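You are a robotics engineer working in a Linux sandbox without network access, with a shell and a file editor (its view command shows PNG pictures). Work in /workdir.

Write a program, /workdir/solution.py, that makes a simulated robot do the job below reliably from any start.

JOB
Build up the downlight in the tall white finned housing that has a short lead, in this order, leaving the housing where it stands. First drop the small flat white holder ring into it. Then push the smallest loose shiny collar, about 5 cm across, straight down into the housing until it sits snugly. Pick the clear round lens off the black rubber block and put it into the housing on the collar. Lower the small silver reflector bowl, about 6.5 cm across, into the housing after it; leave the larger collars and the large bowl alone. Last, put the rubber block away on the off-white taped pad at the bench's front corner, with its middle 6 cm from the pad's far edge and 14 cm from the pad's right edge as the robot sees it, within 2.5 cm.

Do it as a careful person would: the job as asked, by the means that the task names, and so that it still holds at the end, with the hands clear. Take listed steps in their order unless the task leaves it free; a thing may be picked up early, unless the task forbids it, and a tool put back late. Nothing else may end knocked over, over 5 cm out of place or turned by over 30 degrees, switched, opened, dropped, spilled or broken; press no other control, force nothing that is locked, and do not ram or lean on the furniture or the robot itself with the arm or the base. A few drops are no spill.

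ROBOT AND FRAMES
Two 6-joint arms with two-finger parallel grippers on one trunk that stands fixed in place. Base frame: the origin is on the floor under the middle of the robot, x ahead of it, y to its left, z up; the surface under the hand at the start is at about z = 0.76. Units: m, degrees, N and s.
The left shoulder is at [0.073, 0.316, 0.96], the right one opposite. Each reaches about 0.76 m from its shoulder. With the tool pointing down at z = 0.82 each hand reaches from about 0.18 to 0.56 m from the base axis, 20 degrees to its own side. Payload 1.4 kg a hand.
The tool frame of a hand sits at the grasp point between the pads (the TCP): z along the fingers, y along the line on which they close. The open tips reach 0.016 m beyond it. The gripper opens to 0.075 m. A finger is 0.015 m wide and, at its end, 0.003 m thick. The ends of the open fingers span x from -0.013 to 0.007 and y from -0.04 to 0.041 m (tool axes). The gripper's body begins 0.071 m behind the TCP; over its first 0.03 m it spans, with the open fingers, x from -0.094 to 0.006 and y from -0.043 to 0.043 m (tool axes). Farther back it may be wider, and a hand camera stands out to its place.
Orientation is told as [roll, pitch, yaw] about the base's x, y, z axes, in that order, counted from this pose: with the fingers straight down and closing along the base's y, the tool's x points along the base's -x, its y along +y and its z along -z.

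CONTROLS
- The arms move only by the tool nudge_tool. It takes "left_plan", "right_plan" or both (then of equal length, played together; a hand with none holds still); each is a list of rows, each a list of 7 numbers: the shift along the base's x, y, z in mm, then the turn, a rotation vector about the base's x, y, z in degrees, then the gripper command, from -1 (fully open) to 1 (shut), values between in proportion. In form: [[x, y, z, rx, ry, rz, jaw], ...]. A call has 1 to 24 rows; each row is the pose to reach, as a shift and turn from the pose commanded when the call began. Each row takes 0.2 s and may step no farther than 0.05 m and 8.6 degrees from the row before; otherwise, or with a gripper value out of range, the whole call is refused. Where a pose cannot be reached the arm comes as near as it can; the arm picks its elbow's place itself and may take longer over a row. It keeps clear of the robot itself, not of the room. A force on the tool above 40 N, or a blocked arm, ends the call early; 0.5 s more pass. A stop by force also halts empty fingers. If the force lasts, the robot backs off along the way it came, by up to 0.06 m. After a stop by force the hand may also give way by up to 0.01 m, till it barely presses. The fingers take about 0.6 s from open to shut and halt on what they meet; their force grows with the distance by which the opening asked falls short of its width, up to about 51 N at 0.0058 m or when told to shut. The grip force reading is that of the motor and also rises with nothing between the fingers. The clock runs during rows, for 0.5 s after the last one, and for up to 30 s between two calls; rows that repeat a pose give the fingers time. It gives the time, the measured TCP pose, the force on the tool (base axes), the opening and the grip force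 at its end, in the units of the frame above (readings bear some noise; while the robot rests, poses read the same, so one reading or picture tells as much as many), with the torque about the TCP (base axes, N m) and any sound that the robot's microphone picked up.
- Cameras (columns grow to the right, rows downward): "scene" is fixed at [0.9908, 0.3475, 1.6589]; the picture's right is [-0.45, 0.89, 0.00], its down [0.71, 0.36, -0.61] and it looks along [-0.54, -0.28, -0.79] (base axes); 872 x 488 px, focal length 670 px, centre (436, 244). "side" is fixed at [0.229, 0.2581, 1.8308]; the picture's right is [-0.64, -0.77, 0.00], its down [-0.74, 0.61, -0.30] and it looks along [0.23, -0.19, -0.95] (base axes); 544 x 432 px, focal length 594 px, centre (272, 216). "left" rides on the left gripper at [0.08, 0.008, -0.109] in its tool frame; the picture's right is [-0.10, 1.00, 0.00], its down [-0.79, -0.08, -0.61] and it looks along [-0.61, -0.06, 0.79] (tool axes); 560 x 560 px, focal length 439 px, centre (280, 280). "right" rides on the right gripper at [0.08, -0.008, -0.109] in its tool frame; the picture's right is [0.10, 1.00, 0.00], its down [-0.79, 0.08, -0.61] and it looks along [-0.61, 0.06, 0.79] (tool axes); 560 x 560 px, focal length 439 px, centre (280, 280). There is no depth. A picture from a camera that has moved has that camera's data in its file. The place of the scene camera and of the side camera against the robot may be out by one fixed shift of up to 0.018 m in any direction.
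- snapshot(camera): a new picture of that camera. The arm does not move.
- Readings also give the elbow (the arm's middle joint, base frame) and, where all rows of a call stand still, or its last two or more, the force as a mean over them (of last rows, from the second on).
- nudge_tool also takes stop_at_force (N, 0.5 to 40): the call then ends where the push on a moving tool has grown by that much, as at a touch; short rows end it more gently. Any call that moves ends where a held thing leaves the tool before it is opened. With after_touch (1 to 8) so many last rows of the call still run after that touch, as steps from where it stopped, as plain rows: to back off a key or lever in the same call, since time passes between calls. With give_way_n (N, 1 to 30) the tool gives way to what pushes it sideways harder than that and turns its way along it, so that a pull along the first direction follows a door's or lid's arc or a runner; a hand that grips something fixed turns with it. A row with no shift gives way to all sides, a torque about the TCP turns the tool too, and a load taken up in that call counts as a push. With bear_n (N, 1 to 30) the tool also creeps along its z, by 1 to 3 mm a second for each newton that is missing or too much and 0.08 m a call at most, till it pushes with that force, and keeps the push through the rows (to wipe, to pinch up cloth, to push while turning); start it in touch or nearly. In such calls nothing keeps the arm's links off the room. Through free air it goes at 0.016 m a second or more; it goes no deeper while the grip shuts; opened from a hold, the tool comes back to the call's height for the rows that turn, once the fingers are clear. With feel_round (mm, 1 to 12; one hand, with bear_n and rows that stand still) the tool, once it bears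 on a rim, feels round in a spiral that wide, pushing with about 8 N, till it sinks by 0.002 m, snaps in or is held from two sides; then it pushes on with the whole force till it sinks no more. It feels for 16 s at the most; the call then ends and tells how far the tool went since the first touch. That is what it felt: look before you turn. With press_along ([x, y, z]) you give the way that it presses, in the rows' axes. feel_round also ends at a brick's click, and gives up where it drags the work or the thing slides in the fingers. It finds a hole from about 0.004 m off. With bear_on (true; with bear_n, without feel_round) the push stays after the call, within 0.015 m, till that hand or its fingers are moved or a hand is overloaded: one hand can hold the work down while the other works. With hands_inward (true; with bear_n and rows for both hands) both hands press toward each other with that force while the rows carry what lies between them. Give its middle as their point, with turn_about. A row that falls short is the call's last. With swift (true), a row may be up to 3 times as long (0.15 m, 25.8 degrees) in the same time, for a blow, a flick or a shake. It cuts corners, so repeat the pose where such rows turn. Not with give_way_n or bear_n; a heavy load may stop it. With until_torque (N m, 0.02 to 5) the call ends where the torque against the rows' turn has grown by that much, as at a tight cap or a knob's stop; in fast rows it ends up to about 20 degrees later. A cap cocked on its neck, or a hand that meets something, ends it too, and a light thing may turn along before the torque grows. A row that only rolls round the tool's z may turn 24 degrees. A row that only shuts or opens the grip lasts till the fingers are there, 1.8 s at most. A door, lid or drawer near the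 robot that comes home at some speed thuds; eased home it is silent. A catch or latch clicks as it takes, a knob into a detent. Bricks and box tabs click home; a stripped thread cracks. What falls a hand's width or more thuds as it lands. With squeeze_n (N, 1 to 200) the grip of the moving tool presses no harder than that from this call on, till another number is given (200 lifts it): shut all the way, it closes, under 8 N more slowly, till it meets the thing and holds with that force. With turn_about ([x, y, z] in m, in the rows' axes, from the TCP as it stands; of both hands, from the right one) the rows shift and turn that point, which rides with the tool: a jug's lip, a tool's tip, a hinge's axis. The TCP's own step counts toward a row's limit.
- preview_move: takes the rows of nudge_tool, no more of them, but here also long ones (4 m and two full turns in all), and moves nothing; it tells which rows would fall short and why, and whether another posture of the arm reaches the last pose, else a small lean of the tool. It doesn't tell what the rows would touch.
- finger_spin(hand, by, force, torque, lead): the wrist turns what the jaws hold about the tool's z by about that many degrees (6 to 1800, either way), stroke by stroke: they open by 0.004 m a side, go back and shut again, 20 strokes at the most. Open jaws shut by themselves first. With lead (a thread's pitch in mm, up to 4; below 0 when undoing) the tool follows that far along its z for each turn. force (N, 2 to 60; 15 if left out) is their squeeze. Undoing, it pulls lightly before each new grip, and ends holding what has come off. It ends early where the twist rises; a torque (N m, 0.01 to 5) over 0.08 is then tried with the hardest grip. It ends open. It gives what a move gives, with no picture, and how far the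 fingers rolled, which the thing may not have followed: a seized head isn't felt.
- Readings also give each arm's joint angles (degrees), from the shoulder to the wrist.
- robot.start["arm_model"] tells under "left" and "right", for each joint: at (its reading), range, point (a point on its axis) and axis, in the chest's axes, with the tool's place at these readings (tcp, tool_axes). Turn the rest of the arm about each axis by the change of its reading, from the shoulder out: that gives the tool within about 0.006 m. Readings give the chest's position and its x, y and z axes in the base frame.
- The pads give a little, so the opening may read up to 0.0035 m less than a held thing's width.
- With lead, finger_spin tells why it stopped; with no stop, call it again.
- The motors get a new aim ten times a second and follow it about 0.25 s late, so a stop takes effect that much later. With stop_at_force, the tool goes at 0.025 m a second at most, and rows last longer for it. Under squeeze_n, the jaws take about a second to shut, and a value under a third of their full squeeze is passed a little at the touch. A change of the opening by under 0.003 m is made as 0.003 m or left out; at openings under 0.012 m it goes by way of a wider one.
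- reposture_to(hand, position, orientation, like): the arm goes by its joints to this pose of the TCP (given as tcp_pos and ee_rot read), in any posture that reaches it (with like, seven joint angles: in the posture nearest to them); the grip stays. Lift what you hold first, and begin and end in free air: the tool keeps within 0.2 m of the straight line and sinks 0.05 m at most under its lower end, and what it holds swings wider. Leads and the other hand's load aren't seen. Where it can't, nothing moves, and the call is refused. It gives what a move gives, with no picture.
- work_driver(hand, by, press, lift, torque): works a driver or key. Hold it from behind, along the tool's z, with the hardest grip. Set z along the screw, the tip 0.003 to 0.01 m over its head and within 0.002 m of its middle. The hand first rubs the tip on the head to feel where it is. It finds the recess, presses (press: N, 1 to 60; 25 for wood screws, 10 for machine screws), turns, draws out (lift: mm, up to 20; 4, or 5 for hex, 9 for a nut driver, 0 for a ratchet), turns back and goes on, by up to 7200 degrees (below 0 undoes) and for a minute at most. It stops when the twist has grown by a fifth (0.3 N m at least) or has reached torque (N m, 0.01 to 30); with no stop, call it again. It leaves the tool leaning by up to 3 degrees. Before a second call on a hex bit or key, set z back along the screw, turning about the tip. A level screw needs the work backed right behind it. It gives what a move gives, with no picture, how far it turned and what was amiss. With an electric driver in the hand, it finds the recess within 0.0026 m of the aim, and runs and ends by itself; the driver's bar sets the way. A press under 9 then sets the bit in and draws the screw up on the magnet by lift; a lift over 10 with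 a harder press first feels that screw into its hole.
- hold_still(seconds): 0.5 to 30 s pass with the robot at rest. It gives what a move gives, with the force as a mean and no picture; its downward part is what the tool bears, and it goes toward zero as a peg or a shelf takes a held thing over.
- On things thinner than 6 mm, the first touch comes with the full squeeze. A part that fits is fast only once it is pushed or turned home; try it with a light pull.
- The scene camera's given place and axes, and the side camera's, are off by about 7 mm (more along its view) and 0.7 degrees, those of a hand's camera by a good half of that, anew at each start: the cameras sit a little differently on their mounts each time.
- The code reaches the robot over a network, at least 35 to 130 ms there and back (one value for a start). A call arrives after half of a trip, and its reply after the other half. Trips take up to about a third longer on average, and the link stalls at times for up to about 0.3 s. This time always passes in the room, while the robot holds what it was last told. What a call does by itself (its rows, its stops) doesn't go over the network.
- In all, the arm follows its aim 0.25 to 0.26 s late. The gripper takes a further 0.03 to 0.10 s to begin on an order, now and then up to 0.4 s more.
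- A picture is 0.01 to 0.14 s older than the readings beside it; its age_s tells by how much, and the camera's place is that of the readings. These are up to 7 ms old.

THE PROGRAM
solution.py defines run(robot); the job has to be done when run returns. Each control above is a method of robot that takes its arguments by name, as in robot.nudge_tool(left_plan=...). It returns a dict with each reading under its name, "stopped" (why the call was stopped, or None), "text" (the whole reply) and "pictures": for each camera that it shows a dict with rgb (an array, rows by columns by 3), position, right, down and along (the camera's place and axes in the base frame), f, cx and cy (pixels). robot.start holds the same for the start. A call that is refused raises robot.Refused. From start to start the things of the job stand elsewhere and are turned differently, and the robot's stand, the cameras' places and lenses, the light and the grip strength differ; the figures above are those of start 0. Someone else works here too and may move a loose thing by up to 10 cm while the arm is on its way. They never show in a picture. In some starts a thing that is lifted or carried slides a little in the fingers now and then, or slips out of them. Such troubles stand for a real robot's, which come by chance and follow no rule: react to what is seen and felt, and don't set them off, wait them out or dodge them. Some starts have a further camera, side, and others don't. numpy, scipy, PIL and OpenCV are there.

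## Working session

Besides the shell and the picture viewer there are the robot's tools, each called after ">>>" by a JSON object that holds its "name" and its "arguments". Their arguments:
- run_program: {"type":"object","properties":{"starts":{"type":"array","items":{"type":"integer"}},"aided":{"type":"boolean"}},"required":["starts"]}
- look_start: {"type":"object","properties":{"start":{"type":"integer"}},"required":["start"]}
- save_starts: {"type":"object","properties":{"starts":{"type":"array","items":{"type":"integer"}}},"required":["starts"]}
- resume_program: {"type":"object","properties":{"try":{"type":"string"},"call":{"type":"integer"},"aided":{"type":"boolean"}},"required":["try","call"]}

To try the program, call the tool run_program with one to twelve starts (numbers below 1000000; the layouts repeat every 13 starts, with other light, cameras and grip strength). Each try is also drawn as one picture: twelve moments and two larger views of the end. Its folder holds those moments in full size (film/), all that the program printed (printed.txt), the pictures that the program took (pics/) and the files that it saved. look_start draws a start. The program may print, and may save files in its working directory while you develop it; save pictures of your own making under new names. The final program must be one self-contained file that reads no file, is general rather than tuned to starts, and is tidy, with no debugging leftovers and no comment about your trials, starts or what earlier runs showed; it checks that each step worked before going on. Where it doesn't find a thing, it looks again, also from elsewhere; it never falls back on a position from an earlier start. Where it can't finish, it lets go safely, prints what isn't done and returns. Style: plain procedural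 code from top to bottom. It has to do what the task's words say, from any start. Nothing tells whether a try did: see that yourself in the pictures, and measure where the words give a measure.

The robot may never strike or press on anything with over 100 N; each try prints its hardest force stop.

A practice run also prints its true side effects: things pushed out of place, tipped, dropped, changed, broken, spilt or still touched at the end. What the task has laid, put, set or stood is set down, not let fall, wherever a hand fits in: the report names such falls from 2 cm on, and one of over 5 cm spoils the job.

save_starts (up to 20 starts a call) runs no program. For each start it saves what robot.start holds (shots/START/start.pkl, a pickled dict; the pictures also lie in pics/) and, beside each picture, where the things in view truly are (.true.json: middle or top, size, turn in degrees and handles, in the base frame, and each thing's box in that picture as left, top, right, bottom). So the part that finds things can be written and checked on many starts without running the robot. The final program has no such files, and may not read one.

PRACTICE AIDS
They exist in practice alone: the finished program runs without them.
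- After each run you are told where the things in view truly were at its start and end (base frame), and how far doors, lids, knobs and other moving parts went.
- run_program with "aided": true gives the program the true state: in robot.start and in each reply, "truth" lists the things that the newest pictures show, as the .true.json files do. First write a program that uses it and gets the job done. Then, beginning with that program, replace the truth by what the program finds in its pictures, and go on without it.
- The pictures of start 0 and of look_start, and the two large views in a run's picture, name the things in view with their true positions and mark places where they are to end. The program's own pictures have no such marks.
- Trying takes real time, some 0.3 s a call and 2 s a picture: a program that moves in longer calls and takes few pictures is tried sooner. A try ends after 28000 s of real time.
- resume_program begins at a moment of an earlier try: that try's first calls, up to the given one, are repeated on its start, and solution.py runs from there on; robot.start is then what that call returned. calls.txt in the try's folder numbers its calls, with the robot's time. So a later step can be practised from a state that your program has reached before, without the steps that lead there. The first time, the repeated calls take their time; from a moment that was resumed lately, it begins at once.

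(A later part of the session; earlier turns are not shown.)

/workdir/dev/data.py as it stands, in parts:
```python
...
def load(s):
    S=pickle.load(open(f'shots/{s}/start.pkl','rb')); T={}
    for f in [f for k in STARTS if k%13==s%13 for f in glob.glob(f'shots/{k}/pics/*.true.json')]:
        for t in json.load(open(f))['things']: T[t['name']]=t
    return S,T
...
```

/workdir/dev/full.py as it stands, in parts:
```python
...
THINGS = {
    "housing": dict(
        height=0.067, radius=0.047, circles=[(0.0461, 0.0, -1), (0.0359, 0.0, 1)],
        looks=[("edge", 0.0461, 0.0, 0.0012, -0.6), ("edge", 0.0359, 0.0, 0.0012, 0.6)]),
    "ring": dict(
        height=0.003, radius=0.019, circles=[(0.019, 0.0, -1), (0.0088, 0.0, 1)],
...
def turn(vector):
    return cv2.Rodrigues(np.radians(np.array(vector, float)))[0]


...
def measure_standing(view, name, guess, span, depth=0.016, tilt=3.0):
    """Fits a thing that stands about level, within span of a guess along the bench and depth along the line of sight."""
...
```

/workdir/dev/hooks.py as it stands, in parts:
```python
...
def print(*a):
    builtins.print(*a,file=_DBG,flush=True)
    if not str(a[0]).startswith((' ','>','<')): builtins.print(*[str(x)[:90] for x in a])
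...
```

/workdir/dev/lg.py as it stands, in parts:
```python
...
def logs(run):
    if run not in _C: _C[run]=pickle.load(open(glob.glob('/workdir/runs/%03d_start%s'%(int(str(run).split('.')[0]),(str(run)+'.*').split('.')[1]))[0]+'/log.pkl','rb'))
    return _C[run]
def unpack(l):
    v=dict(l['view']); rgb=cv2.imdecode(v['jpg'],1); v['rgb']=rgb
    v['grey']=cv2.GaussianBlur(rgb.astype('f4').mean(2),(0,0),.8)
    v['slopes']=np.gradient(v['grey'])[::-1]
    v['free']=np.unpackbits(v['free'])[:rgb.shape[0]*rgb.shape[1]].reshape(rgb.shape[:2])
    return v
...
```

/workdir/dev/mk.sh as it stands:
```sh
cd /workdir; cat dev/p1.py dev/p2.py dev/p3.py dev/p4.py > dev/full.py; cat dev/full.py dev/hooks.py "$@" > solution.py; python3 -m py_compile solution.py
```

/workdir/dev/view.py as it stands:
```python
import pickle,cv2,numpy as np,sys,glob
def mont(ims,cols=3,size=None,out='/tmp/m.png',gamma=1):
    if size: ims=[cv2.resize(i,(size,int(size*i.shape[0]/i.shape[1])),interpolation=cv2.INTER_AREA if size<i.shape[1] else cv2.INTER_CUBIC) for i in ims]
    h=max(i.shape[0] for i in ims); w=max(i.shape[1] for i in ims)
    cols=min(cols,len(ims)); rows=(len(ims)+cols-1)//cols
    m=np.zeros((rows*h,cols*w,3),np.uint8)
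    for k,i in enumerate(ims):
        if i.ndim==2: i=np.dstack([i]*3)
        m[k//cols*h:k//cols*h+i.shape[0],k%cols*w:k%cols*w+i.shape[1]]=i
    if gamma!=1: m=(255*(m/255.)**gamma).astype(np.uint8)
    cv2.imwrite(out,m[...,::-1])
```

```bash
cd /workdir; cat dev/hooks.py; cat dev/cs.sh dev/tr.sh; cat dev/lg.py; ls runs/035_start16; head -60 runs/035_start16/dbg.txt | cut -c1-200
```

```text
# ======== development hooks
import pickle, time as _time, traceback
np.set_printoptions(precision=1,suppress=True,linewidth=200)
LOG=[]; _R={}
import builtins
_DBG=open('dbg.txt','w')
def print(*a):
    builtins.print(*a,file=_DBG,flush=True)
    if not str(a[0]).startswith((' ','>','<')): builtins.print(*[str(x)[:90] for x in a])
NM=dict(housing='downlight housing',ring='holder ring',collar='reflector collar',lens='lens',reflector='reflector',block='rubber block')
_as_view=as_view
def as_view(picture):
    v=_as_view(picture); v['jpg']=cv2.imencode('.png',np.asarray(picture['rgb'],'u1'))[1]; v['id']=_R['n']=_R.get('n',0)+1; return v
def _logged(fn):
    f0=globals()[fn]
    def g(view,name,guess,*a,**k):
        f=f0(view,name,guess,*a,**k)
        import sys; who=sys._getframe(1).f_code.co_name.replace('measure_inside','look_inside')
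        t=_R.get('T',{}).get(NM[name]); e=''
        if t and t.get('foot_top_z'): e=(f['top']-np.r_[t['centre'][:2],t['foot_top_z'][0]+THINGS[name]['height']])*1e3
        print(f'   [{len(LOG)}] {who} {name}',f['top']*1e3,'d',(f['top']-guess)*1e3,'tilt',f['tilt'][:2],'yaw %.0f'%f['yaw'] if name=='block' else '','q %.2f'%f['quality'],'err',e)
        LOG.append(dict(tag=who+' '+name,name=name,fn=fn,found=dict(f),args=(guess,*a),kw=k,truth=_R.get('T'),call=_R['calls'],view={k:(np.packbits(v) if k=='free' else v) for k,v in view.items() if k not in('grey','slopes')}))
        return f
    globals()[fn]=g
_logged('measure_standing'); _logged('measure_held')
_drive=drive
def _state(arm,tag):
    T=_R.get('T',{}); h=T.get(NM['housing']); n=_R.get('part'); t=T.get(NM.get(n)); s=''
    if h: s+=' H %s t%s'%(np.array(h['centre'])*1e3,h.get('tilt'))
    if h and t: s+=' %s-H %s bot %.0f t%s'%(n[:3],(np.array(t['centre'])-h['centre'])[:2]*1e3,t['foot_top_z'][0]*1e3,t.get('tilt'))
    print('      .',_R['calls'],tag,'tip',tip_pose(arm)[0]*1e3,'F',reading(arm,'wrist_force'),'gap %.1f/%.0f'%(reading(arm,'finger_gap')*1e3,reading(arm,'gripper_force')),s.replace('. ',' ').replace('.]',']'))
def drive(arm,aim):
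    import sys; who=sys._getframe(2).f_code.co_name+'<'+sys._getframe(3).f_code.co_name
    if arm['load']: _R['part']=arm['load']['name']
    try: _drive(arm,aim)
    finally: _state(arm,who)
_set_gap=set_gap
def set_gap(arm,gap,**k):
    _set_gap(arm,gap,**k); _state(arm,'gap>%.1f'%(gap*1e3))
def _wrap(fn,after=None):
    f=globals()[fn]
    def g(*a,**k):
        arm=a[0] if 'side' in a[0] else a[0]['left']
        print(f"> {fn} {[x for x in a[1:] if isinstance(x,(str,int,float))]} t={arm['reply']['time']} call={_R['calls']}")
        try: r=f(*a,**k)
        except Exception as e:
            print('< raised',fn,repr(e)); raise
        if after: after(arm,a,r)
        return r
    globals()[fn]=g
def _tip(arm,a,r): print('<  tip',tip_pose(arm)[0]*1e3,'gap',reading(arm,'finger_gap')*1e3,'F',reading(arm,'wrist_force'),r if r is None or isinstance(r,(bool,np.bool_)) else (r['off']*1e3,r['tilt']) if isinstance(r,dict) else r*1e3)
for _f in ('locate','take','put_in','let_go','set_down','build_in','put_block_away','line_up','sink_loose','sink_close','centre_collar'): _wrap(_f)
for _f in ('press_collar','look_inside','lower_till_borne','calibrate_mount'): _wrap(_f,_tip)
_release=release
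def release(arm,gap):
    load=arm['load']; print('  release',load['name'],'top',load_top(arm)*1e3,'off',tip_pose(arm)[1]@load['offset']*1e3); _truth(arm,load['name']); _release(arm,gap); _truth(arm,load['name'])
def _truth(arm,n):
    if 'truth' in arm['reply']:
        T={x['name']:x for x in arm['reply']['truth']}
        print('  TRUE',[(k,t['centre'],t.get('tilt'),t.get('foot_top_z')) for k in (n,'housing') for t in [T.get(NM[k])] if t])
_bg=block_and_goal
def block_and_goal(site,views):
    r=_bg(site,views); print('  block/goal',None if r is None else (r*1e3).ravel()); return r
class _Count:
    def __init__(s,r): s.r=r
    def __getattr__(s,k):
        a=getattr(s.r,k)
        if k in ('start','Refused'): return a
        def g(**kw):
            _R['calls']+=1; _R['pics']+=k=='snapshot'; o=a(**kw)
            if 'truth' in o: _R['T']={x['name']:x for x in o['truth']}
            if o['stopped']: print('  STOPPED',k,o['stopped'],o['text'][-200:].replace('\n',' | ') if 0 else '')
            for l in o['text'].split('\n'):
                if 'sound' in l.lower() or 'click' in l or 'thud' in l: print('  SOUND',l[:150])
            if kw.get('bear_n'): print('  bear',o['left_tcp_pos'],o['left_wrist_force'],o['stopped'],[l for l in o['text'].split('\n') if not l.startswith(('left','right','chest','time','truth'))])
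            return o
        return g
_run=run
def run(robot):
    _R.update(calls=0,pics=0); t=_time.time()
    try: _run(_Count(robot))
    finally:
        pickle.dump(LOG,open('log.pkl','wb'))
        print('calls',_R['calls'],'pics',_R['pics'],'real %.0f s'%(_time.time()-t),'cpu %.0f'%_time.process_time())
# compact trace: cs.sh run start from to
awk -v p="$3" -v q="$4" 'index($0,p){c=1} c&&q!=""&&index($0,q){exit} c{print}' /workdir/runs/$(printf %03d $1)_start$2/dbg.txt | grep -v "<travel\|<rise\|rise<\|^> line_up\|TRUE" | sed 's/^ *//; s/  */ /g; s/\[ /[/g; s/ H \[[0-9 -]*\] t0//; s/ err .*//; s/ gap \([0-9.]*\/\)/ \1/; s/ F \[[^]]*\]//; s/confirm housing/rim/' | cut -c1-${W:-130}
# usage: tr.sh run start from-pattern lines [nth]
awk -v p="$3" -v n="${5:-1}" 'index($0,p){c++} c>=n{print}' /workdir/runs/$(printf %03d $1)_start$2/dbg.txt | head -$4 | sed 's/^ *//; s/  */ /g; s/\[ /[/g' | cut -c1-${W:-190}
import sys; sys.path.insert(0,'/workdir/dev')
from view import *
import full
from full import *
np.set_printoptions(precision=2,suppress=True,linewidth=200)
_C={}
def logs(run):
    if run not in _C: _C[run]=pickle.load(open(glob.glob('/workdir/runs/%03d_start%s'%(int(str(run).split('.')[0]),(str(run)+'.*').split('.')[1]))[0]+'/log.pkl','rb'))
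    return _C[run]
def unpack(l):
    v=dict(l['view']); rgb=cv2.imdecode(v['jpg'],1); v['rgb']=rgb
    v['grey']=cv2.GaussianBlur(rgb.astype('f4').mean(2),(0,0),.8)
    v['slopes']=np.gradient(v['grey'])[::-1]
    v['free']=np.unpackbits(v['free'])[:rgb.shape[0]*rgb.shape[1]].reshape(rgb.shape[:2])
    return v
def draw(l,half=110,K=1.8,found=None,dots=True,gamma=.8,mask=False,v=None):
    v=v or unpack(l); f=found or l['found']; name=l['name']
    im=(255*(v['rgb']/255.)**gamma).astype('u1')
    if mask: im[v['free']==0,2]=160
    c=project(v,f['top']); 
    if half is None: c=np.array(im.shape[1::-1])/2; half=max(im.shape)/2
    M=np.array([[K,0,K*(half-c[0])],[0,K,K*(half-c[1])]]); n=int(2*half*K)
    im=cv2.warpAffine(im,M,(n,n),flags=cv2.INTER_CUBIC)
    if dots:
        o=(block_outline(v) if name=='block' else round_outline(v,name))(np.r_[f['top'],f['tilt'][:2],f['yaw']])
        for u in project(v,o[0][o[4]][::2])@M[:,:2].T+M[:,2]: cv2.circle(im,(int(round(u[0])),int(round(u[1]))),1,(255,0,0),-1)
    cv2.putText(im,'%s q%.2f'%(l.get('lab',l['tag']),f['quality']),(4,14),0,.45,(255,255,0),1)
    return im
if __name__=='__main__':
    kw=eval(sys.argv[2]) if len(sys.argv)>2 else {}
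    cols=kw.pop('cols',3); ims=[]
    for part in sys.argv[1].split():
        r,idx=part.split(':'); L=logs(r)
        for i in eval('['+idx+']'):
            L[i]['lab']=f"{r}:{i} "+L[i]['tag'][-22:]; ims.append(draw(L[i],**kw))
    mont(ims,cols=cols)
calls.txt
dbg.txt
film
film.png
log.pkl
pics
printed.txt
solution.py
      . 1 run<run tip [ 179.3 -182.9 1073. ] F [0.2 1.  3.9] gap 75.0/0  H [467 103 794] t0
> locate ['housing'] t=0.0 call=1
      . 4 travel<look_at tip [284.4 376.8 991.4] F [3.  2.5 1.8] gap 75.0/0  H [467 103 794] t0
      . 5 travel<look_at tip [353.1 248.  980.6] F [-4.1  1.8 -3. ] gap 75.0/0  H [467 103 794] t0
      . 6 move<travel tip [421.8 116.3 969.3] F [-1.3  1.4 -0.5] gap 75.0/0  H [467 103 794] t0
> calibrate_mount [] t=6.7 call=7
<  tip [421.8 116.3 969.3] gap 75.0 F [-1.3  1.4 -0.5] True
   [0] confirm housing [473.7  92.9 834.1] d [-3.3  1.9  7.1] tilt [-1.9 -3.1]  q 0.91 err [  6.7 -10.1   7.1]
> build_in ['ring'] t=6.7 call=10
> locate ['ring'] t=6.7 call=10
      . 13 travel<look_at tip [480.3 233.8 936.8] F [3.4 1.9 0.6] gap 75.0/0  H [467 103 794] t0
      . 14 move<travel tip [548.6 347.  911.4] F [-12.9  -0.4  -4.1] gap 75.0/0  H [467 103 794] t0
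   [1] confirm ring [615.3 355.5 795.6] d [-20.7  -1.   32.6] tilt [ 1.2 -2. ]  q 0.98 err [28.3 12.5 32.6]
   [2] confirm ring [613.5 357.6 771.3] d [32.5  9.6  8.3] tilt [-0. -0.]  q 0.11 err [26.5 14.6  8.3]
      . 16 travel<look_at tip [501.6 465.9 904.6] F [9.4 4.4 2.7] gap 75.0/0  H [467 103 794] t0
      . 17 move<travel tip [478.  593.  906.9] F [-9.2 -6.4 -4.4] gap 75.0/0  H [467 103 794] t0
   [3] confirm ring [535.8 643.4 750.6] d [ 29.8  37.4 -12.4] tilt [ 0.1 -0.1]  q 0.22 err [-51.2 300.4 -12.4]
      . 19 travel<look_at tip [480.2 500.6 956.3] F [11.3  6.   5.1] gap 75.0/0  H [467 103 794] t0
      . 20 move<travel tip [ 493.4  414.3 1002.5] F [7.1 1.5 1.5] gap 75.0/0  H [467 103 794] t0
      . 24 move<travel tip [558.  346.2 909.2] F [-9.7 -1.5 -4.1] gap 75.0/0  H [467 103 794] t0
   [4] confirm ring [612.9 355.3 797.5] d [-20.1  -1.2  34.5] tilt [ 0.9 -2. ]  q 1.00 err [25.9 12.3 34.5]
   [5] confirm ring [619.5 356.4 756.8] d [38.5  8.4 -6.2] tilt [-0.  0.]  q 0.13 err [32.5 13.4 -6.2]
      . 26 travel<look_at tip [537.2 260.8 953.3] F [10.8 -1.   4.2] gap 75.0/0  H [467 103 794] t0
      . 27 move<travel tip [519.4 174.9 997.5] F [-1.8  1.1 -0.4] gap 75.0/0  H [467 103 794] t0
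      . 31 travel<look_at tip [526.9 257.6 952.6] F [-11.    1.2  -4.4] gap 75.0/0  H [467 103 794] t0
      . 32 move<travel tip [565.1 338.8 911.5] F [-12.6  -1.6  -4.3] gap 75.0/0  H [467 103 794] t0
   [6] confirm ring [612.7 352.3 794.8] d [-18.8  -1.2  31.8] tilt [ 1.2 -1.6]  q 0.99 err [25.7  9.3 31.8]
   [7] confirm ring [615.  358.3 764.1] d [31.  19.3  1.1] tilt [ 0. -0.]  q 0.11 err [28.  15.3  1.1]
      . 34 travel<look_at tip [510.5 461.6 907.9] F [11.3  5.1  3. ] gap 75.0/0  H [467 103 794] t0
      . 35 move<travel tip [468.4 586.6 905.8] F [-10.9  -7.7  -4.9] gap 75.0/0  H [467 103 794] t0
   [8] confirm ring [553.7 627.4 746.8] d [ 10.7   3.9 -16.2] tilt [ 0.9 -0.1]  q 0.51 err [-33.3 284.4 -16.2]
   [9] confirm ring [528.2 616.6 783.7] d [22.2 10.6 20.7] tilt [-0.1  0.2]  q 0.35 err [-58.8 273.6  20.7]
      . 37 travel<look_at tip [460.8 445.7 924.7] F [10.1  3.3  1.4] gap 75.0/0  H [467 103 794] t0
      . 38 travel<look_at tip [462.4 303.7 952.8] F [ 8.4 -0.9  2.3] gap 75.0/0  H [467 103 794] t0
      . 39 travel<look_at tip [453.9 165.1 970.6] F [-3.1  0.2 -1.3] gap 75.0/0  H [467 103 794] t0
      . 40 move<travel tip [448.8  28.1 992. ] F [-9.3  7.9 -6. ] gap 75.0/0  H [467 103 794] t0
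      . 44 travel<look_at tip [477.9 136.3 963.1] F [10.3 -3.3  4.3] gap 75.0/0  H [467 103 794] t0
      . 45 travel<look_at tip [506.5 241.6 935.6] F [ 1.1  0.3 -1.3] gap 75.0/0  H [467 103 794] t0
      . 46 move<travel tip [555.2 347.5 911.6] F [-12.   -1.   -3.8] gap 75.0/0  H [467 103 794] t0
   [10] confirm ring [617.  354.9 799.9] d [-22.   -1.6  36.9] tilt [ 1.  -2.2]  q 0.97 err [30.  11.9 36.9]
   [11] confirm ring [606.7 360.6 770.4] d [25.7 12.6  7.4] tilt [ 0. -0.]  q 0.05 err [19.7 17.6  7.4]
      . 48 travel<look_at tip [505.  465.5 905.2] F [11.7  5.7  3.2] gap 75.0/0  H [467 103 794] t0
      . 49 move<travel tip [466.3 583.8 904.6] F [-10.   -6.9  -4.2] gap 75.0/0  H [467 103 794] t0
   [12] confirm ring [556.7 630.  750.4] d [  9.2   3.5 -12.6] tilt [1. 0.]  q 0.50 err [-30.3 287.  -12.6]
   [13] confirm ring [534.1 614.6 748.5] d [ 28.1   8.6 -14.5] tilt [ 0.2 -0.2]  q 0.19 err [-52.9 271.6 -14.5]
      . 51 travel<look_at tip [427.5 431.4 938.6] F [9.1 3.1 2.4] gap 75.0/0  H [467 103 794] t0
      . 52 travel<look_at tip [391.2 278.2 972.5] F [ 5.9 -1.9  1.7] gap 75.0/0  H [467 103 794] t0
      . 53 move<travel tip [ 355.4  129.5 1008. ] F [-6.8  3.5 -4.1] gap 75.0/0  H [467 103 794] t0
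      . 57 travel<look_at tip [448.4 236.8 958.5] F [ 0.1 -0.3  0.8] gap 75.0/0  H [467 103 794] t0
      . 58 move<travel tip [552.6 345.7 912.2] F [-12.7  -1.4  -5.1] gap 75.0/0  H [467 103 794] t0
   [14] confirm ring [614.1 355.7 797.8] d [-21.9  -0.8  34.8] tilt [ 1.1 -2. ]  q 0.99 err [27.1 12.7 34.8]
   [15] confirm ring [609.4 355.4 778.8] d [28.4  7.4 15.8] tilt [-0.   0.1]  q 0.12 err [22.4 12.4 15.8]
      . 60 travel<look_at tip [504.2 464.2 909.4] F [12.3  7.   2.6] gap 75.0/0  H [467 103 794] t0
      . 61 move<travel tip [473.8 589.1 908. ] F [-4.3 -3.1 -2. ] gap 75.0/0  H [467 103 794] t0
   [16] confirm ring [558.9 624.4 734.4] d [ 52.9  18.4 -28.6] tilt [-0.5  0.2]  q 0.29 err [-28.1 281.4 -28.6]
      . 63 travel<look_at tip [435.  458.9 958.2] F [6.  2.1 2.8] gap 75.0/0  H [467 103 794] t0
      . 64 move<travel tip [ 400.2  329.3 1009.5] F [ 8.6 -0.5  3.2] gap 75.0/0  H [467 103 794] t0
      . 68 travel<look_at tip [470.3 335.6 956.2] F [-8.  -0.6 -2.8] gap 75.0/0  H [467 103 794] t0
      . 69 move<travel tip [547.3 343.5 910.6] F [-12.9  -1.8  -3.8] gap 75.0/0  H [467 103 794] t0
   [17] confirm ring [612.4 356.5 795.3] d [-20.6  -1.5  32.3] tilt [ 1.3 -1.8]  q 1.00 err [25.4 13.5 32.3]
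```

```bash
cd /workdir; python3 dev/lg.py "35.16:1,4,0" "dict(half=None,K=1.0,cols=3,dots=True)"; python3 - <<'E'
import pickle
L=pickle.load(open('/workdir/runs/035_start16/log.pkl','rb'))
l=L[1]
for k,t in l['truth'].items(): print(k,t.get('centre'),t.get('size'),t.get('foot_top_z'))
print(l['view']['position'],l['view']['f'],l['view']['axes'])
E
```

```text
holder ring [0.587, 0.343, 0.762] [0.038, 0.036, 0.003] [0.76, 0.763]
downlight housing [0.467, 0.103, 0.794] [0.093, 0.093, 0.068] [0.76, 0.828]
reflector collar [0.36, 0.04, 0.774] [0.053, 0.053, 0.028] [0.76, 0.788]
first housing mouth None [0.071, 0.071] None
lens [0.34, 0.14, 0.785] [0.045, 0.045, 0.003] [0.784, 0.787]
reflector [0.38, 0.24, 0.776] [0.069, 0.066, 0.033] [0.76, 0.793]
rubber block [0.34, 0.14, 0.772] [0.03, 0.06, 0.024] [0.76, 0.784]
taped work pad None [0.288, 0.24] None
electric screwdriver [0.326, -0.305, 1.085] [0.045, 0.045, 0.255] [0.958, 1.213]
right start lever [0.338, -0.326, 1.057] None None
right torque collar [0.325, -0.305, 0.971] None None
right driver bit [0.324, -0.305, 0.917] None None
tissue paper [0.31, 0.356, 0.762] None None
large reflector collar [0.512, 0.583, 0.78] [0.07, 0.07, 0.04] [0.76, 0.8]
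downlight lead [0.418, 0.104, 0.764] None None
lead connector [0.382, 0.12, 0.763] [0.009, 0.006, 0.026] [0.76, 0.766]
[0.45484254 0.34344825 1.02819964] 438.8 [[ 0.00204116  0.99981544  0.01894657]
 [ 0.66655885 -0.01547309  0.7452857 ]
 [ 0.74548791  0.01111154 -0.66645052]]
```

View /tmp/m.png

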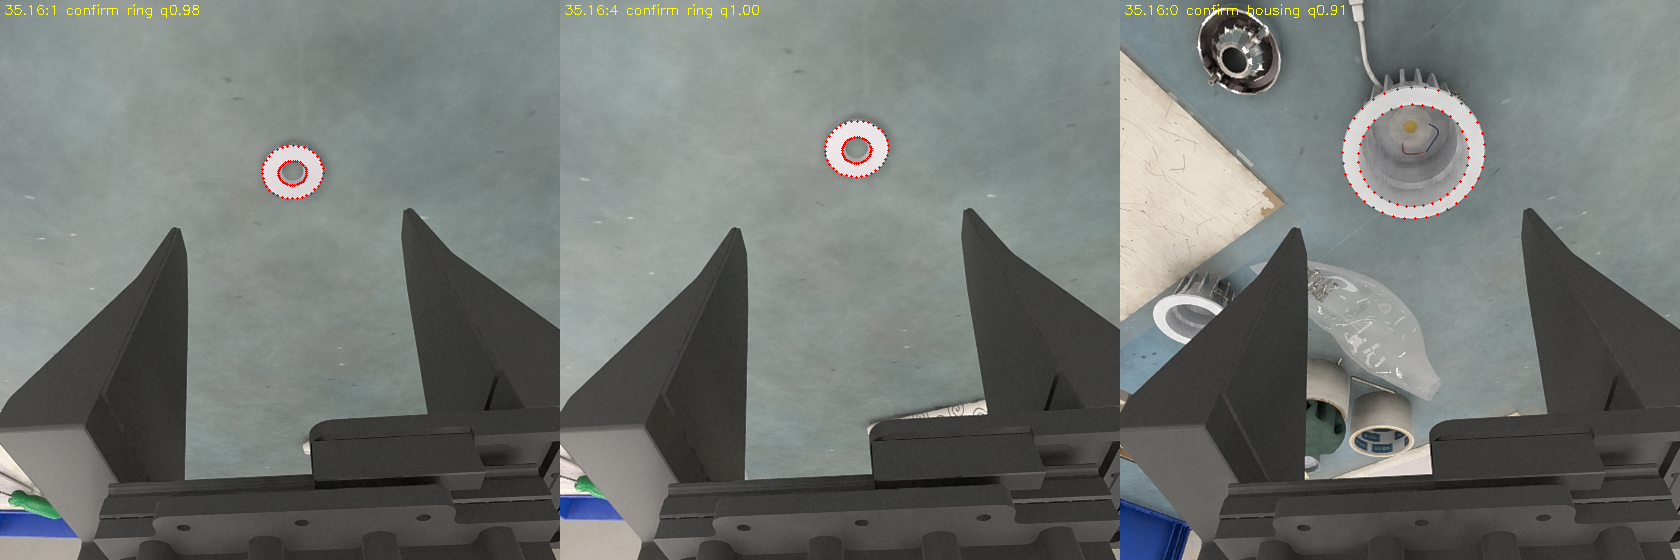

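```bash
cd /workdir; cat > dev/t14.py <<'E'
import sys; sys.path.insert(0,'/workdir/dev')
from lg import *
NM=dict(housing='downlight housing',ring='holder ring',collar='reflector collar',lens='lens',reflector='reflector',block='rubber block')
rows=[]
for d in sorted(glob.glob('/workdir/runs/03[15]_start*')):
    r=d.split('/')[-1]; run='%d.%s'%(int(r[:3]),r.split('start')[1]); L=logs(run); n={}
    for i,l in enumerate(L):
        if not l['tag'].startswith('confirm') or l['found']['quality']<0.5 or not l['truth']: continue
        t=l['truth'].get(NM[l['name']])
        if not t or not t.get('foot_top_z'): continue
        true=np.r_[t['centre'][:2],t['foot_top_z'][0]+THINGS[l['name']]['height']]
        dist=np.linalg.norm(l['found']['top']-l['view']['position'])
        if dist<0.22 or np.linalg.norm(l['found']['top']-true)>0.08: continue
        n[l['name']]=n.get(l['name'],0)+1
        if n[l['name']]>1: continue
        v=unpack(l); s=''
        for tilt in (1.5,4,8):
            f=measure_standing(v,l['name'],*l['args'],tilt=tilt)
            top=v['tcp']+turn(-f['tilt'])@(f['top']-v['tcp'])
            s+=' | q%.2f t%5.1f %5.1f e %4.0f %4.0f %4.0f'%(f['quality'],*f['tilt'][:2],*((top-true)*1e3))
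        print(run,i,l['name'][:4],'%.0f'%(dist*1e3),s)
E
sh dev/mk.sh; python3 dev/t14.py | sort -k3,3 -s
```

```text
31.13 85 bloc 293  | q0.92 t  1.3   0.1 e   -6   -6    0 | q0.94 t  2.1   0.9 e   -3   -8   -0 | q0.97 t  2.3   3.1 e    4   -9    1
31.14 92 bloc 289  | q0.96 t  1.1   0.6 e   -3   -3    0 | q0.98 t  1.8   2.9 e    4   -5    0 | q0.98 t  2.1   3.7 e    7   -6    0
31.19 87 bloc 285  | q0.98 t -0.2   0.9 e   -1   -8    2 | q0.98 t -0.7   2.5 e    4   -6    2 | q0.98 t -0.8   3.1 e    6   -6    2
31.21 88 bloc 295  | q0.98 t  0.9   0.3 e    1   10    2 | q0.98 t  2.5   0.7 e    2    5    2 | q0.98 t  3.3   0.8 e    2    2    2
31.23 72 bloc 299  | q0.99 t  0.9   0.9 e   -7   -0   -1 | q0.99 t  1.9   3.3 e    0   -3   -0 | q0.99 t  2.3   4.1 e    3   -5    1
31.25 94 bloc 297  | q0.96 t  0.3   0.3 e   -2   -6    1 | q0.97 t  0.6   1.7 e    2   -7    1 | q0.97 t  0.8   2.8 e    6   -8    2
35.15 79 bloc 301  | q0.98 t  0.1   0.6 e   -3   -9   -0 | q0.98 t  0.4   2.2 e    2  -10    0 | q0.97 t  0.4   2.6 e    4  -10    0
35.18 114 bloc 291  | q0.96 t  0.5   0.5 e   -4   -6    0 | q0.98 t  1.0   2.3 e    2   -8    1 | q0.99 t  1.0   3.4 e    5   -8    1
35.22 134 bloc 302  | q0.96 t  1.1   0.3 e   -5   -7   -1 | q0.97 t  1.5   2.1 e    1   -8   -0 | q0.97 t  1.7   3.8 e    6   -9    1
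35.24 97 bloc 290  | q0.94 t -0.6   0.6 e   -7  -20    3 | q0.99 t -0.7   2.9 e    0  -20    3 | q0.99 t -0.8   3.9 e    3  -20    4
35.26 114 bloc 295  | q0.93 t  1.6   0.2 e   -5   -7   -1 | q0.94 t  2.0   0.9 e   -2   -8   -1 | q0.96 t  2.0   2.3 e    2   -8   -0
31.13 16 coll 301  | q0.83 t -0.4  -0.0 e   -0   -2   -3 | q0.83 t -0.7  -0.1 e   -0   -1   -3 | q0.83 t -0.8  -0.1 e   -0   -1   -3
31.14 17 coll 295  | q0.83 t  0.5   0.2 e   -1   -3   -3 | q0.84 t  0.9   0.6 e    0   -4   -2 | q0.83 t  1.0   0.7 e    0   -4   -2
31.19 18 coll 299  | q0.81 t  0.9   1.2 e   -3   -3    2 | q0.82 t  1.6   2.4 e    0   -4    4 | q0.83 t  1.7   2.6 e    1   -4    5
31.21 13 coll 294  | q0.83 t  0.5   1.2 e   -0   -3    3 | q0.83 t  0.6   1.8 e    1   -3    4 | q0.83 t  0.6   1.9 e    1   -3    4
31.23 17 coll 292  | q0.74 t  0.2   0.6 e    3   -0    5 | q0.79 t  0.5   1.1 e    4   -1    7 | q0.78 t  0.5   1.2 e    4   -1    7
31.25 27 coll 295  | q0.87 t -0.3   1.4 e   -1   -1    1 | q0.90 t -0.5   1.9 e    0    0    1 | q0.90 t -0.6   2.1 e    1    0    1
35.15 13 coll 302  | q0.83 t -0.3   0.6 e   -3   -8   -1 | q0.85 t -0.9   1.1 e   -2   -7   -1 | q0.85 t -0.9   1.1 e   -2   -6   -1
35.17 22 coll 289  | q0.85 t  0.8   0.6 e   -1    2   -1 | q0.84 t  1.4   0.9 e   -0    1   -1 | q0.84 t  1.5   1.0 e   -0    0   -0
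35.18 21 coll 292  | q0.83 t -0.1   1.3 e   -3   -3   -2 | q0.83 t -0.1   1.9 e   -1   -3   -1 | q0.83 t -0.1   2.0 e   -1   -3   -1
35.20 21 coll 295  | q0.81 t -0.4   0.8 e   -3   -7    0 | q0.81 t -0.9   1.4 e   -2   -6    1 | q0.82 t -0.9   1.5 e   -1   -5    1
35.22 33 coll 303  | q0.79 t -0.8   0.3 e   -1   -4    0 | q0.82 t -1.4   0.5 e   -0   -2    1 | q0.83 t -1.4   0.5 e   -0   -2    0
35.24 23 coll 294  | q0.81 t -1.3   1.6 e   -8  -22    3 | q0.86 t -2.3   2.5 e   -6  -19    4 | q0.87 t -2.5   2.9 e   -5  -18    5
35.26 28 coll 302  | q0.88 t -0.2   0.6 e    0   -2   -1 | q0.90 t -0.4   0.8 e    1   -2   -1 | q0.90 t -0.4   0.8 e    1   -2   -1
31.13 0 hous 293  | q0.93 t  0.5  -1.4 e   -1   -3    4 | q0.93 t  0.6  -1.5 e   -1   -3    4 | q0.93 t  0.6  -1.5 e   -1   -3    4
31.14 0 hous 286  | q0.87 t -0.1  -0.3 e   -1   -1    3 | q0.87 t -0.1  -0.4 e   -1   -1    3 | q0.87 t -0.1  -0.4 e   -1   -1    3
31.19 0 hous 306  | q0.96 t -3.1  -3.2 e    6   -6   19 | q0.98 t -3.3  -3.5 e    5   -5   18 | q0.98 t -3.3  -3.5 e    5   -5   18
31.21 0 hous 293  | q0.92 t -3.3  -1.8 e    2   -4   13 | q0.92 t -3.7  -2.0 e    2   -3   11 | q0.92 t -3.7  -2.0 e    2   -3   11
31.23 0 hous 298  | q0.90 t  1.4  -0.3 e   -1   -1    1 | q0.90 t  1.6  -0.4 e   -1   -1    2 | q0.90 t  1.6  -0.4 e   -1   -1    2
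31.25 0 hous 300  | q0.83 t  0.5   0.2 e   -1   -5    1 | q0.85 t  0.5   0.2 e   -1   -5    2 | q0.85 t  0.5   0.2 e   -1   -5    2
35.15 0 hous 295  | q0.90 t -2.4  -1.4 e   -2   -7    5 | q0.89 t -2.9  -1.6 e   -2   -6    4 | q0.89 t -2.9  -1.6 e   -2   -6    4
35.16 0 hous 297  | q0.91 t -1.6  -2.7 e   -1   -6    5 | q0.91 t -1.9  -3.1 e   -2   -5    4 | q0.91 t -1.9  -3.2 e   -2   -5    4
35.17 0 hous 286  | q0.92 t -0.4  -0.3 e   -2    2    2 | q0.92 t -0.5  -0.3 e   -2    2    2 | q0.92 t -0.5  -0.3 e   -2    2    2
35.18 0 hous 283  | q0.94 t -1.3  -0.7 e   -2   -3    3 | q0.94 t -1.4  -0.7 e   -2   -2    3 | q0.94 t -1.4  -0.7 e   -2   -2    3
35.20 0 hous 288  | q0.94 t -0.4  -1.6 e   -2   -8    7 | q0.94 t -0.4  -1.7 e   -2   -8    6 | q0.94 t -0.4  -1.7 e   -2   -8    6
35.22 0 hous 300  | q0.97 t  0.1  -1.3 e    0   -3    6 | q0.97 t  0.1  -1.4 e    0   -3    5 | q0.97 t  0.1  -1.5 e    0   -3    5
35.24 4 hous 304  | q0.90 t -1.0  -5.1 e   -1  -15   10 | q0.88 t -1.1  -5.9 e   -2  -15    8 | q0.88 t -1.1  -6.0 e   -3  -15    8
35.26 0 hous 293  | q0.95 t  0.3  -2.1 e   -1   -2    4 | q0.94 t  0.3  -2.3 e   -1   -2    4 | q0.94 t  0.3  -2.3 e   -1   -2    4
31.13 45 lens 302  | q0.74 t -0.2  -0.2 e   -2   -1   -3 | q0.72 t -0.4  -1.6 e   -6   -0   -3 | q0.72 t -0.2  -2.3 e   -8   -1   -4
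31.14 55 lens 293  | q0.76 t  0.0  -0.2 e   -3    0    1 | q0.73 t -0.8  -1.2 e   -6    2   -3 | q0.70 t -1.7  -1.7 e   -7    5   -3
31.19 41 lens 304  | q0.86 t  0.1  -0.2 e   -3   -1   -1 | q0.85 t  0.5  -0.6 e   -5   -2   -0 | q0.85 t  0.6  -0.8 e   -5   -3   -0
31.21 32 lens 296  | q0.85 t -0.1  -0.2 e   -4   -1    1 | q0.86 t -0.5  -1.3 e   -7    0   -1 | q0.87 t -0.5  -1.6 e   -8    0   -1
31.23 35 lens 295  | q0.94 t -0.0  -0.2 e   -1    0    0 | q0.94 t -0.1  -0.8 e   -2    0    0 | q0.94 t -0.1  -1.1 e   -3    0   -0
31.25 52 lens 356  | q0.64 t -0.8   0.5 e    4  -13   -3 | q0.67 t -1.5   1.1 e    4  -11    1 | q0.66 t -1.7   1.2 e    5  -10    1
35.15 32 lens 300  | q0.92 t -0.1  -0.2 e   -5   -8    0 | q0.91 t -0.2  -0.4 e   -5   -7   -0 | q0.91 t -0.3  -0.5 e   -6   -7   -1
35.17 43 lens 266  | q0.78 t  0.2  -0.2 e   -2    4    2 | q0.78 t  0.9  -1.4 e   -5    2    1 | q0.76 t  1.5  -1.8 e   -6    1    1
35.18 41 lens 292  | q0.94 t -0.1  -0.2 e   -4   -4   -1 | q0.93 t -0.3  -0.6 e   -5   -3   -1 | q0.93 t -0.3  -0.9 e   -5   -3   -1
35.20 45 lens 292  | q0.92 t -0.3   0.0 e   -4   -7    1 | q0.92 t -0.9   0.2 e   -3   -5    1 | q0.92 t -1.4   0.0 e   -3   -4    0
35.22 55 lens 303  | q0.93 t -0.1  -0.3 e   -3   -3   -1 | q0.92 t -0.4  -0.9 e   -4   -2   -1 | q0.92 t -0.8  -1.7 e   -6   -1   -3
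35.24 48 lens 294  | q0.94 t -0.6   0.2 e   -6  -19    2 | q0.94 t -1.8   0.4 e   -5  -16    1 | q0.94 t -2.3   0.5 e   -5  -15    1
35.26 46 lens 299  | q0.87 t  0.1  -0.3 e   -3   -1   -1 | q0.85 t  0.2  -0.9 e   -5   -1   -1 | q0.85 t  0.1  -1.1 e   -5   -1   -2
31.13 60 refl 292  | q0.75 t  0.5   0.8 e   -4    2    3 | q0.74 t  0.8   1.0 e   -4    1    3 | q0.74 t  0.8   1.0 e   -3    1    3
31.14 68 refl 288  | q0.80 t  1.7  -0.4 e   -7   -1    3 | q0.79 t  1.9  -0.3 e   -7   -2    3 | q0.79 t  2.0  -0.4 e   -7   -2    3
31.19 62 refl 297  | q0.85 t  1.3  -1.0 e   -7   -1    2 | q0.84 t  1.6  -1.2 e   -8   -2    2 | q0.84 t  1.6  -1.2 e   -8   -2    2
31.21 53 refl 294  | q0.81 t  1.3  -1.0 e   -8   -1    3 | q0.82 t  1.5  -1.2 e   -8   -2    3 | q0.82 t  1.8  -1.1 e   -8   -3    3
31.23 48 refl 293  | q0.87 t  0.7  -0.6 e   -8    1    3 | q0.85 t  0.7  -0.7 e   -8    1    3 | q0.85 t  0.7  -0.7 e   -8    1    3
31.25 68 refl 296  | q0.83 t -0.3   0.5 e   -4   -1    2 | q0.83 t -0.3   0.6 e   -4   -1    2 | q0.83 t -0.3   0.6 e   -4   -1    2
35.15 45 refl 297  | q0.82 t  0.5  -1.1 e   -4   -2    2 | q0.82 t  0.7  -1.5 e   -5   -3    2 | q0.82 t  0.7  -1.6 e   -5   -3    2
35.18 59 refl 325  | q0.93 t  0.2   2.7 e    2   -2    5 | q0.93 t  0.4   3.4 e    4   -3    7 | q0.93 t  0.4   3.5 e    4   -3    7
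35.22 74 refl 298  | q0.80 t  0.2   0.2 e   -5    0    3 | q0.79 t  0.2   0.3 e   -5   -0    3 | q0.79 t  0.2   0.3 e   -5   -0    3
35.24 65 refl 288  | q0.86 t  0.4  -0.1 e   -6   -6    5 | q0.86 t  0.4  -0.1 e   -6   -7    5 | q0.86 t  0.4  -0.1 e   -6   -6    5
35.26 60 refl 294  | q0.80 t  0.3  -0.0 e   -7    4    3 | q0.78 t  1.1   0.2 e   -6    1    3 | q0.78 t  1.7  -0.1 e   -7   -1    3
31.13 1 ring 290  | q1.00 t  0.1   0.1 e   -1   -1    4 | q1.00 t  0.3   0.2 e   -1   -2    4 | q1.00 t  0.3   0.2 e   -1   -2    4
31.14 1 ring 286  | q0.96 t  0.2  -0.1 e   -2   -1    4 | q0.96 t  0.4  -0.1 e   -2   -2    4 | q0.96 t  0.5  -0.1 e   -2   -2    4
31.19 1 ring 296  | q1.00 t  0.7   1.0 e   -8    1   -2 | q1.00 t  1.9   2.5 e   -5   -2    0 | q1.00 t  2.2   2.9 e   -4   -3    1
31.21 1 ring 290  | q1.00 t  0.6   0.5 e    0   -2    4 | q1.00 t  1.1   0.8 e    1   -3    5 | q1.00 t  1.3   0.9 e    1   -3    5
31.23 1 ring 296  | q0.97 t  0.3   0.4 e   -3   -3    0 | q0.97 t  0.5   0.8 e   -2   -4    1 | q0.97 t  0.5   0.9 e   -2   -4    1
31.25 1 ring 294  | q0.97 t -0.3   0.0 e   -2   -4    4 | q0.97 t -1.0   0.1 e   -2   -2    4 | q0.97 t -1.2   0.1 e   -2   -2    4
35.15 1 ring 288  | q0.99 t  0.1  -1.1 e   10   -6   15 | q0.99 t -0.1  -2.2 e    7   -6   13 | q0.99 t -0.1  -2.5 e    7   -6   13
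35.16 1 ring 283  | q0.98 t  1.2  -2.0 e   24   10   30 | q0.98 t  2.3  -4.2 e   20    7   26 | q0.98 t  2.6  -4.7 e   19    6   25
35.17 1 ring 290  | q0.96 t  0.5   0.1 e   -3    1    3 | q0.95 t  1.1   0.4 e   -3   -1    4 | q0.95 t  1.2   0.5 e   -3   -1    4
35.18 1 ring 285  | q0.98 t  0.2  -0.3 e    0    1    3 | q0.98 t  0.5  -0.7 e   -1    0    3 | q0.98 t  0.6  -0.8 e   -1   -0    3
35.20 1 ring 289  | q1.00 t  0.1   0.1 e   -2   -5    4 | q1.00 t  0.2   0.2 e   -1   -5    4 | q1.00 t  0.2   0.2 e   -1   -5    4
35.22 1 ring 297  | q1.00 t -0.0   0.3 e    1   -3    6 | q1.00 t  0.0   0.4 e    2   -3    6 | q1.00 t  0.0   0.5 e    2   -3    6
35.24 5 ring 288  | q0.99 t  0.6   0.0 e    2   -3    6 | q0.99 t  1.5   0.2 e    2   -5    6 | q0.99 t  1.8   0.2 e    2   -6    6
35.26 1 ring 294  | q0.99 t  0.2   0.1 e   -1   -0    4 | q0.99 t  0.5   0.2 e   -1   -1    4 | q0.99 t  0.5   0.2 e   -1   -1    4
```

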